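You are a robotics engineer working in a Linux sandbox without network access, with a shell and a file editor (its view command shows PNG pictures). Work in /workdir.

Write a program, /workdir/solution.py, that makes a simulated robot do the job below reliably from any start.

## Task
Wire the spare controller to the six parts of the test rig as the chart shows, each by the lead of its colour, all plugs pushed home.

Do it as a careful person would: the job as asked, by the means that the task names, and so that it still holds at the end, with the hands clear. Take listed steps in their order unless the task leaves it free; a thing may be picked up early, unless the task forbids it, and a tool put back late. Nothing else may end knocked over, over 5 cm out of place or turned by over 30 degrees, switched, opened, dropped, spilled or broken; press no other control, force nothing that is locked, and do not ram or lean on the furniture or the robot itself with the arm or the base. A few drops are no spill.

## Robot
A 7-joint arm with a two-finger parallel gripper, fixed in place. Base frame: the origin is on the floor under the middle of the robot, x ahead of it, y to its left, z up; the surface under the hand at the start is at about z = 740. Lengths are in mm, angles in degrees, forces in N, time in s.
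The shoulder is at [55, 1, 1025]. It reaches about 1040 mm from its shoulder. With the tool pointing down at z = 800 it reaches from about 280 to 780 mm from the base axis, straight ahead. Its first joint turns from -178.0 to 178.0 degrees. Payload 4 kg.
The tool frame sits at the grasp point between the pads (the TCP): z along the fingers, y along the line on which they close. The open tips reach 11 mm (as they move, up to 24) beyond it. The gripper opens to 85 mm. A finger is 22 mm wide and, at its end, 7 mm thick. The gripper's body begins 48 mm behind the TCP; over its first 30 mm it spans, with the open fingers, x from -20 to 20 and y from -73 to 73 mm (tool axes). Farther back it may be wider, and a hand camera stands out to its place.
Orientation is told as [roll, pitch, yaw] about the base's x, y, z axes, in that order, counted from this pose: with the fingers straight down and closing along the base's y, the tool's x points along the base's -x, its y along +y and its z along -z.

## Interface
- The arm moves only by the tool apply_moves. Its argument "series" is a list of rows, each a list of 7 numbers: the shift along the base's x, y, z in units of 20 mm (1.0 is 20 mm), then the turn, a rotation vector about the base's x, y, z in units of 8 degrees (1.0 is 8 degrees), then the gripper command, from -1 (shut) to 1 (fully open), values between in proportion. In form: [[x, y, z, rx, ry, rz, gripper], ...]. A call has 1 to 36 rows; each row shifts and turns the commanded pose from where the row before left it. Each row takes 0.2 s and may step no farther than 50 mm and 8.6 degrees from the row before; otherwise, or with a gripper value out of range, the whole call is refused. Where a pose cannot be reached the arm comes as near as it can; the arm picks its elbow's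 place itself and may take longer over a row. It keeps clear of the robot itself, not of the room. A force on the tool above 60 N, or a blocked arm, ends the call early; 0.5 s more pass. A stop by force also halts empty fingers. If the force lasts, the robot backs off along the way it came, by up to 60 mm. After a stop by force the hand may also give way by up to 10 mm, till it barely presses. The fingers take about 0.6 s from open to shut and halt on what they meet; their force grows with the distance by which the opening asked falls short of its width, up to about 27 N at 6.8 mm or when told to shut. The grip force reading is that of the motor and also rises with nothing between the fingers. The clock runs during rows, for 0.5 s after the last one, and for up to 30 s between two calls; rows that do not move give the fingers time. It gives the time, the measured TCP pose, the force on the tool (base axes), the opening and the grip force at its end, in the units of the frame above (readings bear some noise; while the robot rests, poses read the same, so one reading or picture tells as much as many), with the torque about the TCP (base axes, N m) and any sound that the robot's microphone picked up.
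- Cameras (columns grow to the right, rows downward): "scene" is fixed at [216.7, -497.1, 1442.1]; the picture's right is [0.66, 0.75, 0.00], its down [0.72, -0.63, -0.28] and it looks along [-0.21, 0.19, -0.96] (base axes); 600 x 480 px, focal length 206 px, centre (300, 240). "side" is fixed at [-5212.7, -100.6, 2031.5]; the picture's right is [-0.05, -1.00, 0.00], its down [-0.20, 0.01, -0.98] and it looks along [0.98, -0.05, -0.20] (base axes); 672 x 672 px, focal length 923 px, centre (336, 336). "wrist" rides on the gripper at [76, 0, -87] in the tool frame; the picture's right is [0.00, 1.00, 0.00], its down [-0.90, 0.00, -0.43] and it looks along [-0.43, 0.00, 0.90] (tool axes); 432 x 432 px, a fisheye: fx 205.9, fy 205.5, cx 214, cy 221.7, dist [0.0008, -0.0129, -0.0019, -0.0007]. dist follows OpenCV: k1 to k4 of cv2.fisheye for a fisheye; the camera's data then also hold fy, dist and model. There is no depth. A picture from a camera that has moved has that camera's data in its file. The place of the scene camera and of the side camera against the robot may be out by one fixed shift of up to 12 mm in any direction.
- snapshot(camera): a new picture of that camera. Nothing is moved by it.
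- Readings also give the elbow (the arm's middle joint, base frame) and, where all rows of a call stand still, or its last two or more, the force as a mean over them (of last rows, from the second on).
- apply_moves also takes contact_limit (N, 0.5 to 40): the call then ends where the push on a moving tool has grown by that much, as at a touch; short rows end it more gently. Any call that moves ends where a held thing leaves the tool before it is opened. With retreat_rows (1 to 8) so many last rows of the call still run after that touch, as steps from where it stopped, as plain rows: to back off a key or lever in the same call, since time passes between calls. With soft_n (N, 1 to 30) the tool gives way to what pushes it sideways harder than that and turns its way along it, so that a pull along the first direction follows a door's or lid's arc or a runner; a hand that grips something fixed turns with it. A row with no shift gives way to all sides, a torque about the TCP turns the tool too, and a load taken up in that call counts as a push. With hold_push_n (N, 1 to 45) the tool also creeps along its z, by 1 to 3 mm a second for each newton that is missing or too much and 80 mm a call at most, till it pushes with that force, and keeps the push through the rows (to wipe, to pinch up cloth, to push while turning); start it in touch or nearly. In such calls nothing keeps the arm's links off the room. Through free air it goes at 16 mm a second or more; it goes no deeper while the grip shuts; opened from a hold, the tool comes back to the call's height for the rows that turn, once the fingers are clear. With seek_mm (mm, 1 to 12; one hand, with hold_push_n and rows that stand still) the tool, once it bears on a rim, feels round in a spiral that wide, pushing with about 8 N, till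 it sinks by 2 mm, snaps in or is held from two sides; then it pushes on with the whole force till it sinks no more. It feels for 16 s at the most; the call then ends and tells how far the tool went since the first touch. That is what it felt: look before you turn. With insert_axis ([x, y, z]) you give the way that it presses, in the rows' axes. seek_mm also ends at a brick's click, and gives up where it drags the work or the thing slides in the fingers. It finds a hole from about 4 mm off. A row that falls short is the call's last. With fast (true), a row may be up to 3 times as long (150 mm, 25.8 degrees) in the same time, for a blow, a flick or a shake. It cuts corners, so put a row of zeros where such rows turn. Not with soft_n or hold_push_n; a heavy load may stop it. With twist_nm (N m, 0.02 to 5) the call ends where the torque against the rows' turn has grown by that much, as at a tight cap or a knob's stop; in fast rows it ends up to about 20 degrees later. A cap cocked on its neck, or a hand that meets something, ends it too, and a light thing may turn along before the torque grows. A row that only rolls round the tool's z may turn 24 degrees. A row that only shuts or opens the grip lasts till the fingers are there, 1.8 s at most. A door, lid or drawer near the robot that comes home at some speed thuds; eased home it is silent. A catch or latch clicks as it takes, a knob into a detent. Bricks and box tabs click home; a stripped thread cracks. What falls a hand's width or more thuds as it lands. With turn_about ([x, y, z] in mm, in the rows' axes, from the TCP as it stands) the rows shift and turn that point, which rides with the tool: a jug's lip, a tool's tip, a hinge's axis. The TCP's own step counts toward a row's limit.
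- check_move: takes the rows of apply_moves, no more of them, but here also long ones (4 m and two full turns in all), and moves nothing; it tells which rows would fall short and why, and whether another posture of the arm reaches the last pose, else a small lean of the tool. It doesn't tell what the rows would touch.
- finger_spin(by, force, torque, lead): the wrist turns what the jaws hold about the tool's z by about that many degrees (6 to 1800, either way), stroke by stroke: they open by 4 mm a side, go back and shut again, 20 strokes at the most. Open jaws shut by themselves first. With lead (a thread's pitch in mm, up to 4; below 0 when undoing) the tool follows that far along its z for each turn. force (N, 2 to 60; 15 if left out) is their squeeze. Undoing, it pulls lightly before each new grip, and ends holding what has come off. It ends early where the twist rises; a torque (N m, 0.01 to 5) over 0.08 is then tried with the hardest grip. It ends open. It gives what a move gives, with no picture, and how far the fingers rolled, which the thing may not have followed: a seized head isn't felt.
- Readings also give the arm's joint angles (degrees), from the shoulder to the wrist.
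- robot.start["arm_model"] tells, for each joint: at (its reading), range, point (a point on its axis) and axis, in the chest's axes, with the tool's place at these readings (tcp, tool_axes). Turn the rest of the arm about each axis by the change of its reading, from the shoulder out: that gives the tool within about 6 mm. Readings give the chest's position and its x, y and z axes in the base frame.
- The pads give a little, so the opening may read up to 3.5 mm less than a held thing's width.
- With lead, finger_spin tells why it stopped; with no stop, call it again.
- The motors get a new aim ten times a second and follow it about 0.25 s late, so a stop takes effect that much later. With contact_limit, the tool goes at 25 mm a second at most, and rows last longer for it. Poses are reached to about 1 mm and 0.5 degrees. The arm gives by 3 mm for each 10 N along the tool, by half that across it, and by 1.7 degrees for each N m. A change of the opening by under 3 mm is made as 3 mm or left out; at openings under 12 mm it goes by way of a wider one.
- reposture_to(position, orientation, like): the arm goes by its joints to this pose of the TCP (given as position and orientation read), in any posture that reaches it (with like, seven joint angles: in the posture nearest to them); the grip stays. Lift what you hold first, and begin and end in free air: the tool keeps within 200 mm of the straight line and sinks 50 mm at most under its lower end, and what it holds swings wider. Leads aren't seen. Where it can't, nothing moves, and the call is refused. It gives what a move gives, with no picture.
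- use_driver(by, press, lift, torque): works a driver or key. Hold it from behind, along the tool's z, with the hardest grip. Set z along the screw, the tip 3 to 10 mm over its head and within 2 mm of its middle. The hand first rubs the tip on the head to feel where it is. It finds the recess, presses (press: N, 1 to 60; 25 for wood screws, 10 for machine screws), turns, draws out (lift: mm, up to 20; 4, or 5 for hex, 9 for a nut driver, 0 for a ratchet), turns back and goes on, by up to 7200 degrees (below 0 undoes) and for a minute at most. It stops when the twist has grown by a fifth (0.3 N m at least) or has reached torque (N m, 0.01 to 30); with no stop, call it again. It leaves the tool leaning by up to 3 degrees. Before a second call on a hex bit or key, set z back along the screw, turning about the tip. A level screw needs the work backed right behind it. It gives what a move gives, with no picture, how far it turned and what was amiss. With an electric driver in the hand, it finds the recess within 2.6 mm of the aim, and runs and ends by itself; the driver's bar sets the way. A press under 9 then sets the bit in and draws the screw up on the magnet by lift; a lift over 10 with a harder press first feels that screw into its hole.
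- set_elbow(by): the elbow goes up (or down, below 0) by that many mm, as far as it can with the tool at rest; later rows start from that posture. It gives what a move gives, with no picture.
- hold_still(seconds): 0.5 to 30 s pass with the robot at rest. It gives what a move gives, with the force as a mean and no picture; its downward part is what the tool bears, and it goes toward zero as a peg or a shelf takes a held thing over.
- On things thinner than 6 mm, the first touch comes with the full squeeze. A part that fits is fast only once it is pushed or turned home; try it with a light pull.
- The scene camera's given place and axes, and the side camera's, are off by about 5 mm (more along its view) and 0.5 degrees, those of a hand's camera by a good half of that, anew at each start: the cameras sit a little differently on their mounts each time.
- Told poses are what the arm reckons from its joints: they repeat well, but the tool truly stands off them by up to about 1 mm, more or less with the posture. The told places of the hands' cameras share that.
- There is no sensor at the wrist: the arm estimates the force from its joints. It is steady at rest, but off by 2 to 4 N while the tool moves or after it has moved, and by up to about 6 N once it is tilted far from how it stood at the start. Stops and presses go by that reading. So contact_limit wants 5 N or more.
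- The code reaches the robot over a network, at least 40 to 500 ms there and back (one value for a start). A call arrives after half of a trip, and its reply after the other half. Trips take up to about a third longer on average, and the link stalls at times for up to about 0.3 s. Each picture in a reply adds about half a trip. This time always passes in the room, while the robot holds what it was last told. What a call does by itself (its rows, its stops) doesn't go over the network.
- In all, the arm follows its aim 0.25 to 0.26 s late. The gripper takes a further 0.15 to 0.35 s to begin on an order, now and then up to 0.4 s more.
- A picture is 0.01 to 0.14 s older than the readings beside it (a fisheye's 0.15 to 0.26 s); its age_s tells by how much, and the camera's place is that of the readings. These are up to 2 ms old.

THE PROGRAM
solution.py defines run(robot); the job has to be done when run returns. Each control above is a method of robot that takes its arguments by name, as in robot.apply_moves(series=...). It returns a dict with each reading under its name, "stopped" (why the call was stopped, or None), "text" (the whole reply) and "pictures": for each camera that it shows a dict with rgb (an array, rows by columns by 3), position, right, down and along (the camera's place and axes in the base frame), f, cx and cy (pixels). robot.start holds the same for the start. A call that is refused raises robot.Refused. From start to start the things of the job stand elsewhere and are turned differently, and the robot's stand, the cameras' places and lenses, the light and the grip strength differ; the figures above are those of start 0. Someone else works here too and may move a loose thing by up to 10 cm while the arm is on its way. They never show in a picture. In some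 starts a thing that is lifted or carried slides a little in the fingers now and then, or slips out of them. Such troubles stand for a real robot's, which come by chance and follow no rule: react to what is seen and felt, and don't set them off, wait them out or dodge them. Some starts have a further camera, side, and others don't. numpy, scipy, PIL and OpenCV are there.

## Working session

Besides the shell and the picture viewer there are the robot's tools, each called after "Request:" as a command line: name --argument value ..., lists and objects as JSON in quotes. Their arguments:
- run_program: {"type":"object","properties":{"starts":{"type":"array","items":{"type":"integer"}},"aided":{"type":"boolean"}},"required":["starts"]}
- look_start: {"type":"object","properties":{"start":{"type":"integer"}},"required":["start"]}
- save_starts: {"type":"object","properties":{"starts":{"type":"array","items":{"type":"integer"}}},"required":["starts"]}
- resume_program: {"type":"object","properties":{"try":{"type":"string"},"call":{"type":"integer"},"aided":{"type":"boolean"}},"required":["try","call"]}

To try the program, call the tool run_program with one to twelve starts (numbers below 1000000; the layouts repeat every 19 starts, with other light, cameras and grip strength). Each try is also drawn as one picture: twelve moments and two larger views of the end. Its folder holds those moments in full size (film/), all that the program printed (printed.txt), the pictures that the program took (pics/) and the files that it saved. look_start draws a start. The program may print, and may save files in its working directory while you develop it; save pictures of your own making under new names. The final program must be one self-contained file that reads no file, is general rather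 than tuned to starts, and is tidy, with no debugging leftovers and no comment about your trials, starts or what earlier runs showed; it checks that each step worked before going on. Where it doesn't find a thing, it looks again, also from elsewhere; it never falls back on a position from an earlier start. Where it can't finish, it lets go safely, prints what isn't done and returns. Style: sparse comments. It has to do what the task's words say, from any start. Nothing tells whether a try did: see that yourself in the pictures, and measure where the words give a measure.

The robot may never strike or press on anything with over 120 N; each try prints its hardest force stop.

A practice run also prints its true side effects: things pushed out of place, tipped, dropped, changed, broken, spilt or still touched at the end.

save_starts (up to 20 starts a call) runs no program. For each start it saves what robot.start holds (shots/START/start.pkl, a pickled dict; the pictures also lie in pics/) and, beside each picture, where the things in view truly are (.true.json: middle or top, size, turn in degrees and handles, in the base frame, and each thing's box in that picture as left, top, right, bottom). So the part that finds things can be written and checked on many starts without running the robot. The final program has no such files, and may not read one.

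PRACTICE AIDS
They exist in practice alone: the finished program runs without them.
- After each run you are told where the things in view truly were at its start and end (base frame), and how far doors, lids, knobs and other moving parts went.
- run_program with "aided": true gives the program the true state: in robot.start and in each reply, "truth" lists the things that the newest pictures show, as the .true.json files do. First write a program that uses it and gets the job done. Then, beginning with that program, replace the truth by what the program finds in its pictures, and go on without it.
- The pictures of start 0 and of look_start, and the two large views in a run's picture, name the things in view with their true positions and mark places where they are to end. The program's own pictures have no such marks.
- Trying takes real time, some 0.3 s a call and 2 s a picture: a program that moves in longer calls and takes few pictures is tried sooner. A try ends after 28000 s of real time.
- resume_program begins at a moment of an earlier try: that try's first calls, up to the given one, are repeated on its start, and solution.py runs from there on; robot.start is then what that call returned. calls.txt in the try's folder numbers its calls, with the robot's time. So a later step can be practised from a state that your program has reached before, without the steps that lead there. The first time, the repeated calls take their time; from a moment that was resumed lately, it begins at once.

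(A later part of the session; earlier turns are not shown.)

View /workdir/v/a.png

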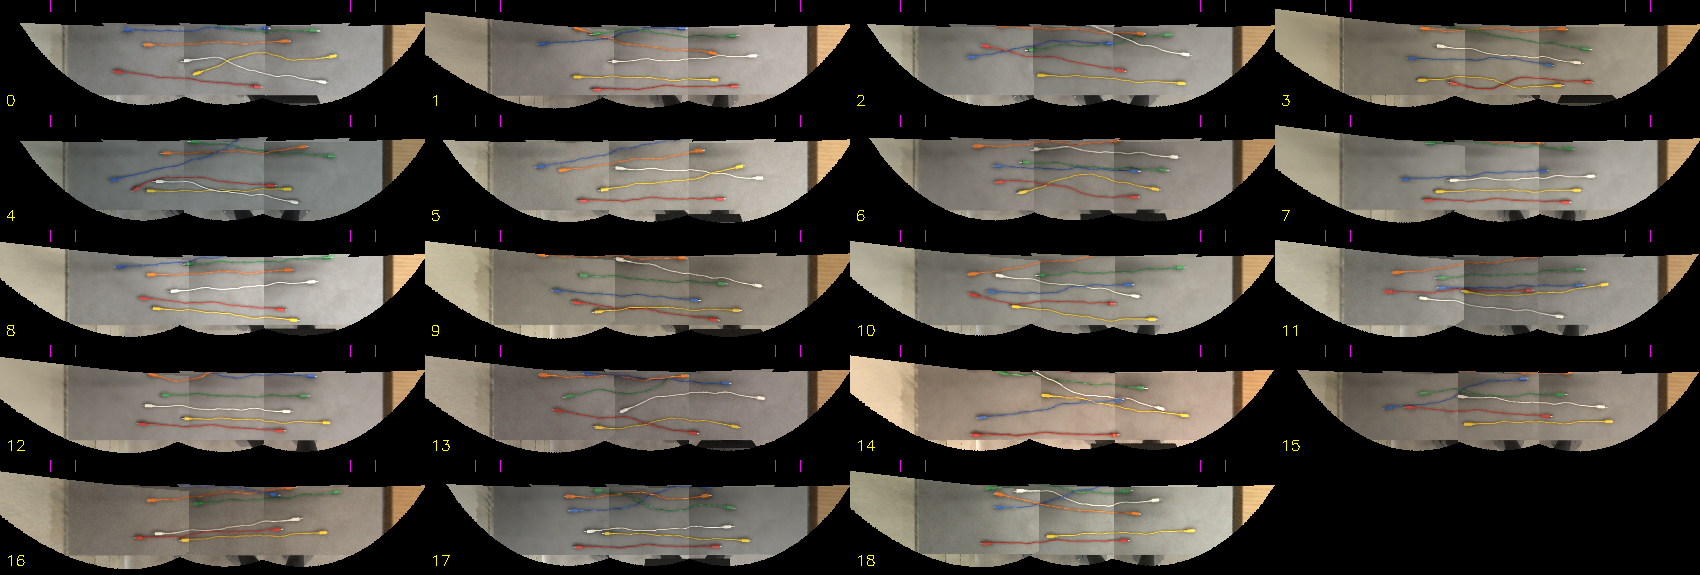

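```bash
cd /workdir && ls && wc -l src/*.py && cat src/00_head.py src/10_arm.py
```

```text
__pycache__
bak
build.sh
dev.py
ds.py
geo.py
ih.py
kin.py
lib0.py
mont.py
pics
pv.py
rigfit.py
runs
shots
show.py
sm.py
solution.py
src
start0
sub.py
sv.py
t1.py
t10.py
t11.py
t12.py
t13.py
t14.py
t15.py
t16.py
t17.py
t18.py
t2.py
t3.py
t4.py
t5.py
t6.py
t7.py
t8.py
t9.py
v
  136 src/00_head.py
  241 src/10_arm.py
   86 src/20_view.py
  145 src/30_rig.py
  124 src/40_leads.py
  158 src/50_hand.py
   94 src/60_drag.py
  142 src/90_run.py
 1126 total
"""Wire the spare controller to the six parts of the test rig, using the hand camera.

Once the rig is found, everything is worked out in its frame: the origin is on the bench under the
middle of the row of sockets, x points into the sockets, y to their left and z up.
"""
import time
from collections import Counter, namedtuple
from functools import cached_property
from itertools import product

import cv2
import numpy as np
from scipy import ndimage
from scipy.optimize import least_squares
from scipy.sparse.csgraph import dijkstra
from scipy.spatial.transform import Rotation
from scipy.special import expit

BENCH_Z = 740.0
UP = np.array([0.0, 0.0, 1.0])

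# The chart: lead, controller port, part.
CHART = {
    "blue": ("port 1", "fan"),
    "red": ("port 2", "battery"),
    "orange": ("port 3", "igniter"),
    "yellow": ("port 4", "auger"),
    "green": ("port 5", "pit sensor"),
    "white": ("port 6", "meat probe"),
}
HUES = {"red": 3, "orange": 26, "yellow": 49, "green": 137, "blue": 221}

# The rig: sockets along y, and its blocks as (front x, half width, top z).
SOCKETS = {
    "battery": 367, "fan": 277, "igniter": 187,
    "port 1": 110, "port 2": 66, "port 3": 22, "port 4": -22, "port 5": -66, "port 6": -110,
    "pit sensor": -187, "auger": -277, "meat probe": -367,
}
SOCKET_Z = 45.0
BENCH_EDGE = -314.0
BLOCKS = [(-6, 435, 15), (0, 407, 84), (0, 139, 112), (45, 400, 175), (85, 200, 600)]

# Leads and plugs.
BODY, THICK, RELIEF = 26.0, 12.0, 12.0
PIN = {"blue": 10.0, "red": 10.0, "orange": 10.0, "yellow": 10.0, "green": 14.0, "white": 14.0}
CORD, CORD_Z = 505.0, 2.0
MISFIT = 0.15
OCTAGON = np.array([(a * s, b * t) for a, b in ((1, 0.6), (0.6, 1)) for s in (-1, 1) for t in (-1, 1)])
PLUG_SOLIDS = [np.array([(x, *corner * size) for x, size in ends for corner in OCTAGON])
               for ends in (((BODY / 2, THICK / 2), (-BODY / 2, THICK / 2)), ((-BODY / 2, 3.8), (-BODY / 2 - RELIEF - 3, 2.0)))]

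# The hand, in its tool frame.
DOWN = np.diag([-1.0, 1.0, -1.0])
CAMERA_AT = np.array([76.6, 0.0, -87.6])
CAMERA_AXES = Rotation.from_euler("zy", [90, -25.5], degrees=True).as_matrix()
TIP, PAD = 24.3, 11.0
HEEL = np.array([PAD, 0.0, TIP])
TILT = 15.0
PLUG_OPENING, CORD_OPENING = 22.0, 16.0
SWIVEL = 60.0
HOVER, TRAVEL = 55.0, 110.0
SEARCH = [(0, 0), (0, 3), (0, -3), (2.7, 1.5), (-2.7, 1.5), (2.7, -1.5), (-2.7, -1.5), (0, 6), (0, -6)]

Pose = namedtuple("Pose", "at yaw tilt roll")


class Stuck(Exception):
    """A step could not be carried out."""


class Blocked(Stuck):
    """A plug can't be taken where it lies."""


def heading(yaw):
    return np.array([np.cos(np.radians(yaw)), np.sin(np.radians(yaw)), 0.0])


def bearing(vector):
    return np.degrees(np.arctan2(vector[1], vector[0]))


def wrap(angle):
    return (angle + 180) % 360 - 180


def turn(yaw, pitch=0.0, roll=0.0):
    """Axes of something that points along yaw, nose up by pitch, rolled about its length."""
    return Rotation.from_euler("yxz", [-pitch, roll, yaw], degrees=True).as_matrix()


def axes(pose):
    return turn(pose.yaw, pose.tilt, pose.roll) @ DOWN


def pose_with(point, at, yaw=0.0, tilt=TILT, roll=0.0):
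    """The pose that puts a point of the hand at a place."""
    return Pose(np.asarray(at, float) - turn(yaw, tilt, roll) @ DOWN @ point, yaw, tilt, roll)


def shifted(pose, by):
    return pose._replace(at=pose.at + by)


def above(pose, by=HOVER):
    return shifted(pose, by * UP)


def withdrawn(pose, by):
    return shifted(pose, -by * axes(pose)[:, 2])


def line(start, end, step=40.0):
    """Poses from start (left out) to end, close enough together to be one row each."""
    swing = np.abs(np.subtract(end[1:], start[1:]))
    count = max(1, int(np.ceil(max(np.linalg.norm(end.at - start.at) / step,
                                   np.hypot(swing[0] + 0.5 * swing[2], swing[1:].sum()) / 7.5))))
    return [Pose(*(a + (b - a) * k / count for a, b in zip(start, end))) for k in range(1, count + 1)]


class Frame:
    """An upright frame on the bench."""

    def __init__(self, x=0.0, y=0.0, yaw=0.0):
        self.origin, self.yaw, self.axes = np.array([x, y, BENCH_Z]), yaw, turn(yaw)

    def to_base(self, point):
        return self.origin + np.asarray(point) @ self.axes.T

    def from_base(self, point):
        return (np.asarray(point) - self.origin) @ self.axes

    def moved(self, x, y, yaw):
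        return Frame(*self.to_base([x, y, 0.0])[:2], self.yaw + yaw)


class Kinematics:
    """The arm's joints, in the base frame.

    With its camera toward the robot, the hand is near the end of the last joint. So the arm works
    with the wrist flipped and the elbow swung out to the left, which leaves room to turn both ways.
    """

    def __init__(self, start):
        model, chest = start["arm_model"], np.array(start["chest position"])
        self.rest = np.array(model["at"])
        self.points = np.array(model["point"]) + chest
        self.lines = np.array(model["axis"]) / np.linalg.norm(model["axis"], axis=1)[:, None]
        self.tcp, self.tool = np.array(model["tcp"]) + chest, np.array(model["tool_axes"]).T
        self.wrist = self.tool.T @ (self.points[5] - self.tcp)
        self.shoulder = np.array([*self.points[0, :2], self.points[1, 2]])

    def forward(self, joints):
        turns = Rotation.from_rotvec(self.lines * np.radians(joints - self.rest)[:, None]).as_matrix()
        spin, shift, points, lines = np.eye(3), np.zeros(3), [], []
        for point, axis, own in zip(self.points, self.lines, turns):
            points.append(spin @ point + shift)
            lines.append(spin @ axis)
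            shift, spin = shift + spin @ (point - own @ point), spin @ own
        return spin @ self.tcp + shift, spin @ self.tool, np.array(points), np.array(lines)

    def _left_and_up(self, wrist):
        out = (wrist - self.shoulder) / np.linalg.norm(wrist - self.shoulder)
        left = np.cross(UP, out) / np.hypot(*out[:2])
        return left, np.cross(out, left)

    def swivel(self, joints):
        points = self.forward(joints)[2]
        left, up = self._left_and_up(points[5])
        return bearing([(points[3] - self.shoulder) @ up, (points[3] - self.shoulder) @ left])

    def solve(self, at, tool, joints, swivel=None):
        """Joints for a pose, by least motion or with the elbow at a given swivel; None if there are none."""
        joints = np.array(joints, float)
        for _ in range(40):
            tcp, spin, points, lines = self.forward(joints)
            miss = np.r_[(at - tcp) / 300, Rotation.from_matrix(tool @ spin.T).as_rotvec()]
            slope = np.vstack([np.cross(lines, tcp - points).T / 300, lines.T])
            if swivel is not None:
                left, up = self._left_and_up(at + tool @ self.wrist)
                across = heading(swivel)[0] * left - heading(swivel)[1] * up
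                miss = np.r_[miss, across @ (self.shoulder - points[3]) / 1000]
                slope = np.vstack([slope, np.r_[np.cross(lines[:3], points[3] - points[:3]) @ across / 1000, np.zeros(4)]])
            if np.abs(miss).max() < 5e-4:
                return joints
            change = slope.T @ np.linalg.solve(slope @ slope.T + 1e-5 * np.eye(len(miss)), miss)
            joints += np.degrees(change) * min(1.0, 0.35 / np.abs(change).max())
        return None

    def posture(self, at, tool, yaw, swivel=SWIVEL):
        """The working posture for a pose, whose yaw counts whole turns; None if it is out of reach."""
        out = at + tool @ self.wrist - self.shoulder
        reach = np.linalg.norm(out)
        if not 255 < reach < 722 or np.hypot(*out[:2]) < 170:
            return None
        bend = np.interp(reach, [250, 400, 600, 730], [144, 115, 72, 15])
        guess = [bearing(out) + bend * 0.33, 60, 75, bend, 110, -65, yaw - bearing(out) + 60]
        joints = self.solve(at, tool, guess, swivel)
        return joints if joints is not None and self.roomy(joints) else None

    @staticmethod
    def roomy(joints):
        return bool(np.all(joints > [-165, 5, 15, 10, 30, -112, -168]) and np.all(joints < [165, 115, 165, 143, 168, -18, 168]))


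def hand_outline(width):
    """Points on the outside of the hand, in its tool frame."""
    half = width / 2
    fingers = [(PAD, half + 7, TIP), (PAD, half + 14, 8), (14, half + 30, -15), (14, 52 + half / 2, -35),
               (14, 63 + half / 4, -52), (14, 63 + half / 4, -72), (20, half + 18, -15), (20, 45, -78), (38, 25, -85)]
    corners = [(sx * x, sy * y, z) for x, y, z in fingers for sx in (-1, 1) for sy in (-1, 1)]
    corners += [(x, sy * 20, z) for x, z in ((62, -78), (96, -92), (102, -122), (-70, -95)) for sy in (-1, 1)]
    return np.array(corners, float)


def clear_of_rig(pose, width, margin=3.0):
    x, y, z = (pose.at + hand_outline(width) @ axes(pose).T).T
    return not any(np.any((x > front - margin) & (np.abs(y) < half + margin) & (z < top + margin))
                   for front, half, top in BLOCKS)


class Arm:
    """Moves the hand and takes its pictures, in the frame self.frame."""

    def __init__(self, robot):
        self.robot, self.reading = robot, robot.start
        self.kin = Kinematics(robot.start)
        self.frame, self.mount = Frame(), np.zeros(6)
        self.width, self.sounds = 85.0, []
        self.pose = Pose(np.zeros(3), 0.0, 0.0, 0.0)
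        self._note(robot.start)

    def _place(self, at, tool):
        pitch, roll, yaw = Rotation.from_matrix(tool @ DOWN).as_euler("yxz", degrees=True)
        return Pose(at, self.pose.yaw + wrap(yaw - self.pose.yaw), -pitch, roll)

    def _note(self, reading):
        """Take in a reply. The turn that was asked is kept where the noisier reading agrees with it."""
        self.reading = reading
        tool = self.frame.axes.T @ Rotation.from_euler("xyz", reading["orientation"], degrees=True).as_matrix() @ DOWN
        told = self._place(self.frame.from_base(reading["position"]), tool)
        agrees = np.abs(np.subtract(told[1:], self.pose[1:])).max() < 0.8
        self.pose = self.pose._replace(at=told.at) if agrees else told
        if reading.get("heard"):
            self.sounds.append(str(reading["heard"]))
        return reading

    def use_frame(self, frame):
        self.pose = self.pose._replace(yaw=self.pose.yaw + self.frame.yaw - frame.yaw)
        self.frame = frame
        self._note(dict(self.reading, heard=None))

    @property
    def force(self):
        return np.array(self.reading["force"]) @ self.frame.axes

    @property
    def joints(self):
        return np.array(self.reading["joint angles"], float)

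    @property
    def shoulder(self):
        return self.frame.from_base(self.kin.shoulder)

    def _in_base(self, pose):
        return self.frame.to_base(pose.at), self.frame.axes @ axes(pose)

    def posture(self, pose):
        return self.kin.posture(*self._in_base(pose), pose.yaw + self.frame.yaw)

    def reaches(self, *poses):
        return all(self.posture(pose) is not None for pose in poses)

    def look(self):
        """A picture from the hand. The camera's place is also the best measure of the hand's pose."""
        time.sleep(0.45)  # pictures lag behind, so the arm has to be at rest for a while
        picture = self.robot.snapshot(camera="wrist")["pictures"]["wrist"]
        view = View(picture, self.frame, self.mount)
        self.pose = self._place(view.hand_at, view.hand_axes)
        return view

    def run(self, poses, **limits):
        """One row for each pose. Returns whether all of them were run."""
        for first in range(0, len(poses), 36):
            rows, last = [], self.pose
            for pose in poses[first:first + 36]:
                spin = Rotation.from_matrix(axes(pose) @ axes(last).T).as_rotvec(degrees=True)
                rows.append([*map(float, self.frame.axes @ (pose.at - last.at) / 20),
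                             *map(float, self.frame.axes @ spin / 8), self.width / 42.5 - 1])
                last = pose
            reading = self.robot.apply_moves(series=rows, **limits)
            short = reading["stopped"] or any("out of reach" in key for key in reading)
            at = self.frame.from_base(reading["position"])
            self.pose = min(poses[first:first + 36], key=lambda pose: np.linalg.norm(pose.at - at)) if short else last
            self._note(reading)
            if short:
                return False
        return True

    def shift(self, by, step=20.0, **limits):
        return self.run(line(self.pose, shifted(self.pose, by), step), **limits)

    def grip(self, width):
        """Set the opening, and give back the one that the fingers reach."""
        self.width = width
        self.run([self.pose] * 3)
        return self.reading["grip_width"]

    def raise_elbow(self, by):
        self._note(self.robot.set_elbow(by=float(by)))

    def settle_elbow(self):
        wanted = self.kin.solve(*self._in_base(self.pose), self.joints, SWIVEL)
        if wanted is not None:
            rise = self.kin.forward(wanted)[2][3, 2] - self.kin.forward(self.joints)[2][3, 2]
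            if abs(rise) > 8:
                self.raise_elbow(rise)

    def move(self, *goals, step=40.0):
        """Go through the goals in straight lines, putting the elbow back whenever it would stray."""
        poses = [pose for a, b in zip((self.pose,) + goals, goals) if a is not b for pose in line(a, b, step)]
        while poses:
            joints, count = self.joints, 0
            for pose in poses:
                joints = self.kin.solve(*self._in_base(pose), joints)
                strays = joints is None or not self.kin.roomy(joints) or abs(self.kin.swivel(joints) - SWIVEL) > 20
                if strays and count:
                    break
                if strays:
                    self.settle_elbow()
                    joints = self.joints
                count += 1
            if not self.run(poses[:count]):
                raise Stuck("the arm stopped short")
            poses = poses[count:]
            if poses:
                self.settle_elbow()
                poses = line(self.pose, poses[0], 45) + poses[1:]

    def fits(self, *poses):
        return all(clear_of_rig(pose, self.width) for pose in poses) and self.reaches(*poses)

    def _raised(self, pose, height):
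        levels = (above(pose, rise) for rise in np.arange(height - pose.at[2], 0, -15))
        return next((level for level in levels if self.reaches(level)), pose)

    def travel(self, goal, height, detour=()):
        """Rise to a height, cross over and come down on the goal, by way of a detour's places (x, y) if that can be done."""
        start, end = self._raised(self.pose, height), self._raised(goal, height)
        ways = [[(x + nearer, y) for x, y in detour] for nearer in (0, 25, 50) if detour]
        ways += [[]] + [[(x, (start.at[1] + end.at[1]) / 2)] for x in (-140, -110, -200)]
        for places, tilt in product(ways, (TILT, 0.0, -TILT)):
            yaws = np.linspace(start.yaw, end.yaw, len(places) + 2)[1:]
            corners = [start, *(Pose(np.array([x, y, height]), yaw, tilt, 0.0) for (x, y), yaw in zip(places, yaws)), end]
            if self.fits(*[pose for a, b in zip(corners, corners[1:]) for pose in line(a, b, 60)][1:-1]):
                if detour:
                    log("detour", np.array(places), tilt)
                return self.move(*corners, goal)
        raise Stuck("no way was found for the hand")

    def take_posture(self, pose):
        """Go by the joints into the working posture. Returns whether that could be done."""
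        joints = self.posture(pose)
        if joints is None:
            return False
        at, tool = self._in_base(pose)
        try:
            reading = self.robot.reposture_to(
                position=at.tolist(), like=joints.tolist(),
                orientation=Rotation.from_matrix(tool @ DOWN).as_euler("xyz", degrees=True).tolist())
        except self.robot.Refused:
            return False
        self.pose = pose
        self._note(reading)
        return self.kin.roomy(self.joints)
```

```bash
cd /workdir && cat src/20_view.py src/30_rig.py
```

```text
class View:
    """A fisheye picture of the hand camera, placed in a frame and corrected for the camera's mount."""

    def __init__(self, picture, frame, mount):
        self.picture, self.rgb = picture, np.asarray(picture["rgb"], np.float32)
        told = Rotation.from_matrix(np.array([picture[key] for key in ("right", "down", "along")]).T).as_matrix()
        told, at = frame.axes.T @ told, frame.from_base(picture["position"])
        self.hand_axes = told @ CAMERA_AXES.T
        self.hand_at = at - self.hand_axes @ CAMERA_AT
        self.at = at + told @ mount[:3]
        self.axes = told @ Rotation.from_rotvec(mount[3:], degrees=True).as_matrix()
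        self.focal = np.array([picture["f"], picture["fy"]])
        self.centre = np.array([picture["cx"], picture["cy"]])

    def _bent(self, angle):
        return angle * np.polyval([*self.picture["dist"][::-1], 1.0], angle ** 2)

    def project(self, points):
        local = (np.asarray(points, float) - self.at) @ self.axes
        radius = np.hypot(local[..., 0], local[..., 1]) + 1e-9
        bent = self._bent(np.minimum(np.arctan2(radius, local[..., 2]), 1.5))
        return self.centre + self.focal * local[..., :2] * (bent / radius)[..., None]

    def on_plane(self, pixels, axis, level):
        """Where the pixels' rays meet the plane on which one coordinate has a given value."""
        flat = (np.asarray(pixels, float) - self.centre) / self.focal
        radius, table = np.linalg.norm(flat, axis=-1, keepdims=True) + 1e-9, np.linspace(0, 1.5, 300)
        angle = np.interp(radius, self._bent(table), table)
        rays = np.concatenate([flat / radius * np.sin(angle), np.cos(angle)], axis=-1) @ self.axes.T
        reach = (level - self.at[axis]) / (rays[..., axis, None] + 1e-12)
        return self.at + rays * np.where(reach > 0, reach, 1e6)

    def sample(self, points, image=None):
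        pixels = self.project(points).astype(np.float32)
        image = self.rgb if image is None else np.asarray(image, np.float32)
        return cv2.remap(image, pixels[..., 0], pixels[..., 1], cv2.INTER_LINEAR)

    @cached_property
    def pixels(self):
        return np.dstack(np.meshgrid(*map(np.arange, self.rgb.shape[1::-1]))).astype(float)

    @cached_property
    def open(self):
        """The pixels that neither the hand nor the lens's rim hides."""
        return (np.linalg.norm(self.pixels - self.centre, axis=2) < 208) & (self.pixels[..., 1] < self.centre[1] + 12)

    @cached_property
    def bench(self):
        """The pixels that look onto the bench in front of the rig."""
        x, y, _ = self.on_plane(self.pixels, 2, 0.0).transpose(2, 0, 1)
        return self.open & (x > BENCH_EDGE) & (x < BLOCKS[0][0] - 3) & (y > -500) & (y < 620)

    @cached_property
    def tints(self):
        """For each lead, how fully each pixel shows its colour, from 0 to 1."""
        rgb = self.rgb / np.median(self.rgb[self.bench if self.bench.sum() > 500 else self.open], axis=0)
        hue, chroma = hue_and_chroma(rgb)
        purity = chroma / np.maximum(rgb.max(axis=2), 0.5)
        nearest = np.argmin([np.abs(wrap(hue - own)) for own in HUES.values()], axis=0)
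        tints = {colour: np.clip((purity - 0.1) / 0.48, 0, 1) * (nearest == index) * (np.abs(wrap(hue - own)) < 35)
                 for index, (colour, own) in enumerate(HUES.items())}
        grey = rgb.mean(axis=2)
        bare = np.float32(self.bench & (purity < 0.17) & (grey < 1.5)) + 1e-4
        around = cv2.blur(np.minimum(grey, 1.5) * bare, (61, 61)) / cv2.blur(bare, (61, 61))
        ground = cv2.medianBlur(np.uint8(np.clip(np.where(bare > 0.5, grey, around) * 100, 10, 255)), 51) / 100
        tints["white"] = np.clip((grey / ground - 1.1) / 0.4, 0, 1) * (purity < 0.17)
        return tints

    def others(self, colour):
        return np.max([tint for name, tint in self.tints.items() if name != colour], axis=0)


def grid(xs, ys, z):
    x, y = np.meshgrid(xs, ys, indexing="ij")
    return np.dstack([x, y, np.full(x.shape, float(z))])


def disc(size):
    return cv2.getStructuringElement(cv2.MORPH_ELLIPSE, (size, size))


def hue_and_chroma(rgb):
    hsv = cv2.cvtColor(np.ascontiguousarray(rgb, np.float32), cv2.COLOR_RGB2HSV)
    return hsv[..., 0], hsv[..., 1] * hsv[..., 2]


def guess_frame(view, shoulder):
    """A rough frame in the middle of the leads, which lie along the rig on the robot's side of it."""
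    span = np.arange(-900, 900, 3.0)
    points = grid(shoulder[0] + span, shoulder[1] + span, 3)
    rgb = view.sample(points)
    lit = rgb.min(axis=2) > 45
    hue, chroma = hue_and_chroma(rgb / np.median(rgb[lit], axis=0))
    near = np.linalg.norm(points[..., :2] - shoulder[:2], axis=2) < 900
    cords = []
    for colour in ("red", "yellow", "green", "blue"):
        mask = (near & (chroma > 0.22) & (np.abs(wrap(hue - HUES[colour])) < (10 if HUES[colour] < 90 else 25))).astype(np.uint8)
        labels, count = ndimage.label(cv2.dilate(mask, disc(7)))
        for label, box in enumerate(ndimage.find_objects(labels), 1):
            piece = points[box][(labels[box] == label) & (mask[box] > 0)][:, :2]
            if len(piece) > 40:
                spread, directions = np.linalg.eigh(np.cov(piece.T))
                length = np.sqrt(12 * spread[1])
                if length > 150 and len(piece) * 9 / length < 20:
                    cords.append((length, piece.mean(axis=0), directions[:, 1]))
    if sum(length for length, _, _ in cords) < 500:
        return None
    along = np.linalg.eigh(sum(length * np.outer(way, way) for length, _, way in cords))[1][:, 1]
    middle = np.average([at for _, at, _ in cords], axis=0, weights=[length for length, _, _ in cords])
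    across = np.array([along[1], -along[0]])
    return (*middle, bearing(across if across @ (middle - shoulder[:2]) > 0 else -across))


def find_hole(view, name, reach, rim=12.0):
    """The pixel of a socket's hole, searched within reach of where the rig's frame has it; or None."""
    scale = 0.33
    span = np.arange(-round((reach + rim) / scale), round((reach + rim) / scale) + 1) * scale
    across, up = np.meshgrid(span, span)
    points = np.dstack([0 * across, SOCKETS[name] + across, SOCKET_Z + up])
    if view.at[0] > -25 or np.linalg.norm(view.project(points[0, 0]) - view.centre) > 205:
        return None
    patch = view.sample(points).mean(axis=2)
    edge = round(reach / scale)
    radius = np.hypot(across, up)[edge:-edge, edge:-edge]
    pattern = (radius > 2.8) & ((radius < 9.5) | (not name.startswith("port")))
    blur = np.linalg.norm(view.at - points[0, 0]) / 280 / scale
    match = cv2.matchTemplate(patch, cv2.GaussianBlur(pattern.astype(np.float32), (0, 0), blur), cv2.TM_CCOEFF_NORMED)
    row, column = np.unravel_index(match.argmax(), match.shape)
    if match.max() < 0.78 or min(row, column) == 0 or max(row, column) == 2 * edge:
        return None

    def peak(a, b, c):
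        return 0.5 * (a - c) / (a - 2 * b + c)

    return view.project([0.0, SOCKETS[name] + (column - edge + peak(*match[row, column - 1:column + 2])) * scale,
                         SOCKET_Z + (row - edge + peak(*match[row - 1:row + 2, column])) * scale])


def port_rows(view):
    """Places (x, y, yaw) where the picture looks like the controller's row of six ringed ports, best first."""
    scale = 2.0
    xs, ys = view.at[0] + np.arange(60, 620, scale), view.at[1] + np.arange(-500, 500, scale)
    stamp = grid(np.arange(-12, 13, scale), np.arange(-132, 133, scale), 0)
    radius = np.min([np.hypot(stamp[..., 0], stamp[..., 1] - y) for y in SOCKETS.values()], axis=0)
    pattern = cv2.GaussianBlur(((radius > 3) & (radius < 10)).astype(np.float32), (0, 0), 0.8)
    found = []
    for yaw in np.arange(-14, 14.1, 1.0):
        points = (grid(xs, ys, SOCKET_Z) - view.at) @ turn(yaw).T + view.at
        match = cv2.matchTemplate(view.sample(points).mean(axis=2), pattern, cv2.TM_CCOEFF_NORMED)
        for row, column in np.argwhere((match > 0.45) & (match == ndimage.maximum_filter(match, 7))):
            found.append((match[row, column], *points[row + len(stamp) // 2, column + stamp.shape[1] // 2, :2], yaw))
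    return [place[1:] for place in sorted(found, reverse=True)[:25]]


def fit_rig(pictures, frame, mount, reach):
    """Refine the rig's frame and the camera's mount on the holes seen. Also gives how many were seen."""
    seen = [{name: find_hole(View(picture, frame, mount), name, reach) for name in SOCKETS} for picture in pictures]
    seen = [{name: pixel for name, pixel in holes.items() if pixel is not None} for holes in seen]
    count = sum(map(len, seen))
    if count < 4:
        return frame, mount, 0

    def misses(values):
        rig, out = frame.moved(*values[:3]), [values[3:6] / 3, values[6:9] / 0.35, values[9:] / 0.4]
        for picture, holes, sway in zip(pictures, seen, values[9:].reshape(-1, 3)):
            if holes:
                places = np.array([[0, SOCKETS[name], SOCKET_Z] for name in holes]) + sway
                out.append((View(picture, rig, values[3:9]).project(places) - list(holes.values())).ravel() / 0.25)
        return np.concatenate(out)

    fit = least_squares(misses, np.r_[np.zeros(3), mount, np.zeros(3 * len(pictures))], loss="soft_l1")
    agreeing = int((np.abs(fit.fun[-2 * count:]).reshape(-1, 2).max(axis=1) < 4).sum())
    return frame.moved(*fit.x[:3]), fit.x[3:9], agreeing


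def face(arm, x, y, yaw):
    """Take the working posture somewhere in front of the robot, facing along a frame."""
    arm.use_frame(Frame(x, y, yaw))
    x, y, _ = arm.shoulder
    for lift in (0, 40, 40):
        arm.shift([0, 0, lift])
        for out, side, height, tilt in product((330, 400), (200, 100, 0), (210, 260), (5.0, 20.0)):
            if arm.take_posture(Pose(np.array([x + out, y - np.copysign(side, y), height]), 0.0, tilt, 0.0)):
                return
        arm.raise_elbow(150)
    raise Stuck("the arm found no way into its working posture")


def approach_bench(arm):
    """Find the leads, from the start picture or by looking round, and bring the hand over them."""
    guess = guess_frame(View(arm.robot.start["pictures"]["wrist"], Frame(), arm.mount), arm.kin.shoulder)
    for azimuth in (0, -50, 50, -100):
        if guess is None:
            face(arm, *arm.kin.shoulder[:2], azimuth)
            guess = guess_frame(View(arm.look().picture, Frame(), arm.mount), arm.kin.shoulder)
    if guess is None:
        raise Stuck("no leads were found")
    face(arm, *guess)


def locate_rig(arm):
    """Find the row of sockets, and calibrate the camera's mount on it."""
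    approach_bench(arm)
    first = arm.pose
    for ahead, aside, height in ((0, 0, 230), (40, 120, 200), (40, -120, 200), (90, 0, 200), (0, 250, 220), (0, -250, 220)):
        pose = Pose(np.array([first.at[0] + ahead, first.at[1] + aside, height]), 0.0, 28.0, 0.0)
        if not arm.reaches(*line(arm.pose, pose)):
            continue
        arm.move(pose)
        view = arm.look()
        fits = (fit_rig([view.picture], arm.frame.moved(*place), arm.mount, 6.0) for place in port_rows(view)[:8])
        frame, _, count = max(fits, key=lambda fit: fit[2], default=(None, None, 0))
        if count >= 7:
            break
    else:
        raise Stuck("the rig was not found")
    arm.use_frame(frame)
    pictures = [view.picture]
    for x, y, z, yaw, tilt in ((-85, 0, 105, 0, 25), (-105, 90, 135, -70, 10), (-105, -90, 135, 70, 10)):
        pose = Pose(np.array([x, y, z], float), yaw, tilt, 0.0)
        if arm.reaches(*line(arm.pose, pose)):
            arm.move(pose)
            pictures.append(arm.look().picture)
    for reach in (7.0, 4.0):
        frame, arm.mount, count = fit_rig(pictures, frame, arm.mount, reach)
    if count < 12:
        raise Stuck("the rig's sockets could not be measured")
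    arm.use_frame(frame)
    print("rig", frame.origin.round(1), round(frame.yaw, 2), "mount", arm.mount.round(2), count, len(pictures), "shoulder", arm.shoulder.round())
```

```bash
cd /workdir && cat src/40_leads.py
```

```text
class Plug(namedtuple("Plug", "colour at yaw pitch")):
    """A plug's pose; at is the middle of its body."""

    def point(self, ahead, left=0.0, up=0.0):
        return self.at + np.stack(np.broadcast_arrays(ahead, left, up), axis=-1) @ turn(self.yaw, self.pitch).T

    def outside(self, view, pixels):
        """How far, in pixels, each pixel lies outside the plug's silhouette. Of a white plug only the lit top stands out."""
        distances = []
        for solid in PLUG_SOLIDS:
            ahead, left, up = solid.T
            corners = view.project(self.point(ahead, left, np.maximum(up, 0.4 * up.max()) if self.colour == "white" else up))
            hull = corners[cv2.convexHull(np.float32(corners), returnPoints=False)[:, 0]]
            normals = (np.roll(hull, -1, axis=0) - hull)[:, ::-1] * [1, -1]
            normals /= np.linalg.norm(normals, axis=1, keepdims=True) + 1e-9
            distances.append((pixels @ normals.T - (hull * normals).sum(axis=1)).max(axis=-1))
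        return np.min(distances, axis=0)


def fit_plug(views, plug, raised=False):
    """Fit a plug to its colour in the views, lying flat or not. Also gives the misfit: 0 is perfect, 1 is no plug."""
    def posed(values):
        return Plug(plug.colour, plug.at + [*values[:2], values[4] * raised], plug.yaw + values[2], plug.pitch + values[5] * raised)

    def evidence(view, around):
        u, v = np.round(view.project(around.at)).astype(int)
        box = np.s_[max(v - 70, 0):max(v + 70, 0), max(u - 70, 0):max(u + 70, 0)]
        pixels, scale = view.pixels[box], view.focal[0] / np.linalg.norm(view.at - around.at)
        if not pixels.size:
            return np.zeros((0, 2)), np.zeros(0)
        usable = view.bench[box] & (cv2.dilate(np.float32(view.others(plug.colour)[box]), disc(3)) < 0.5)
        usable &= around.outside(view, pixels) < 7 * scale
        usable &= (view.on_plane(pixels, 2, around.at[2]) - around.at) @ heading(around.yaw) > -BODY / 2 - RELIEF
        return pixels[usable], view.tints[plug.colour][box][usable]

    def misses(values, softness):
        drawn = [expit((values[3] - posed(values).outside(view, pixels)) / softness) - tint
                 for view, (pixels, tint) in zip(views, seen)]
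        return np.concatenate([*drawn, values[3:] * [1.5, 0.2, 0.1]])

    values = np.zeros(6)
    for softness in (1.5, 0.7, 0.5):
        seen = [evidence(view, posed(values)) for view in views]
        if min(len(tint) for _, tint in seen) < 60:
            return plug, 1.0
        values = least_squares(misses, values, args=(softness,), x_scale=[1, 1, 4, 0.5, 1, 4], max_nfev=12, ftol=3e-3).x
    found = posed(values)
    inside = sum((found.outside(view, pixels) < 0).sum() for view, (pixels, _) in zip(views, seen))
    whole = sum(BODY * THICK * (view.focal[0] / np.linalg.norm(view.at - found.at)) ** 2 for view in views)
    if inside < 0.6 * whole or values[3] < -1.0:
        return found, 1.0
    return found, min(1.0, expit(20 * np.abs(misses(values, 0.5)[:-3]) - 10).sum() / inside)


def trace(points, start, end=None):
    """The cord through the points from start, to end or as far as it leads, every 4 mm and across any gaps."""
    points = np.vstack([start[:2], points] + ([] if end is None else [end[:2]]))
    gaps = np.linalg.norm(points[:, None] - points, axis=2) + 1e-3
    cost, before = dijkstra(gaps * np.sqrt(np.maximum(gaps / 7, 1)), indices=0, return_predecessors=True)
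    path = [cost.argmax() if end is None else len(points) - 1]
    while path[-1]:
        path.append(before[path[-1]])
    track = points[path[::-1]]
    along = np.r_[0, np.cumsum(np.linalg.norm(np.diff(track, axis=0), axis=1))]
    even = np.arange(0, along[-1] + 1e-6, 4.0)
    track = np.column_stack([np.interp(even, along, track[:, 0]), np.interp(even, along, track[:, 1]), np.full(len(even), CORD_Z)])
    return ndimage.gaussian_filter1d(track, 1.0, axis=0, mode="nearest")


class Bench:
    """A map of the leads on the bench, in cells of a millimetre, put together from several views."""

    def __init__(self, views):
        self.views = views
        self.cells = grid(np.arange(BENCH_EDGE, 0), np.arange(-500.0, 620), 4)
        nearness = np.array([(view.sample(self.cells, view.bench) > 0.99) / np.linalg.norm(self.cells - view.at, axis=2)
                             for view in views])
        self.source, self.seen = nearness.argmax(axis=0), nearness.max(axis=0) > 0
        self.tints = {colour: np.choose(self.source, [view.sample(self.cells, view.tints[colour]) for view in views]) * self.seen
                      for colour in CHART}
        self.masks = {}
        for colour, tint in self.tints.items():
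            labels = ndimage.label(cv2.dilate(np.uint8(tint > 0.4), disc(3)))[0] * (tint > 0.4)
            self.masks[colour] = (np.bincount(labels.ravel()) > 60)[labels] & (labels > 0)
        self.count = np.sum(list(self.masks.values()), axis=0, dtype=np.uint8)

    def value(self, image, points):
        index = np.round(np.asarray(points)[..., :2] - self.cells[0, 0, :2]).astype(int)
        return image[np.clip(index[..., 0], 0, image.shape[0] - 1), np.clip(index[..., 1], 0, image.shape[1] - 1)]

    def others(self, colour):
        return self.count > self.masks[colour]

    def crossings(self, track, colours):
        """The places where leads of the given colours lie on top of a cord."""
        points = ndimage.zoom(track, (4, 1), order=1)
        covered = np.zeros(len(points), bool)
        for colour in colours:
            covered |= self.value(self.masks[colour], points) & (self.value(self.tints[colour], points) > 0.55)
        return points[1:][covered[1:] & ~covered[:-1]]

    def plugs(self, colour, most):
        """The loose plugs of a colour that can be made out, the surest first."""
        mask = self.masks[colour]
        thick = cv2.GaussianBlur(np.float32(mask), (0, 0), 4.5)
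        peaks = np.argwhere((thick > 0.62) & (thick == cv2.dilate(thick, np.ones((25, 25), np.uint8))))
        points, found = self.cells[mask], []
        for peak in sorted(map(tuple, peaks), key=lambda peak: -thick[peak])[:5]:
            near = points[np.linalg.norm(points - self.cells[peak], axis=1) < 20]
            yaw = bearing(np.linalg.eigh(np.cov(near[:, :2].T))[1][:, 1])
            at = np.array([*self.cells[peak][:2], THICK / 2])
            found += [fit_plug([self.views[self.source[peak]]], Plug(colour, at, yaw + flip, 0.0)) for flip in (0, 180)]
        plugs = []
        for plug, misfit in sorted(found, key=lambda fit: fit[1]):
            if misfit < MISFIT and all(np.linalg.norm(plug.at - other.at) > 20 for other in plugs):
                plugs.append(plug._replace(yaw=wrap(plug.yaw)))
        return plugs[:most]

    def cord_points(self, colour):
        points = self.cells[self.masks[colour]][:, :2]
        _, group, count = np.unique(points // 5, axis=0, return_inverse=True, return_counts=True)
        return np.column_stack([np.bincount(group.ravel(), column, len(count)) / count for column in points.T])
```

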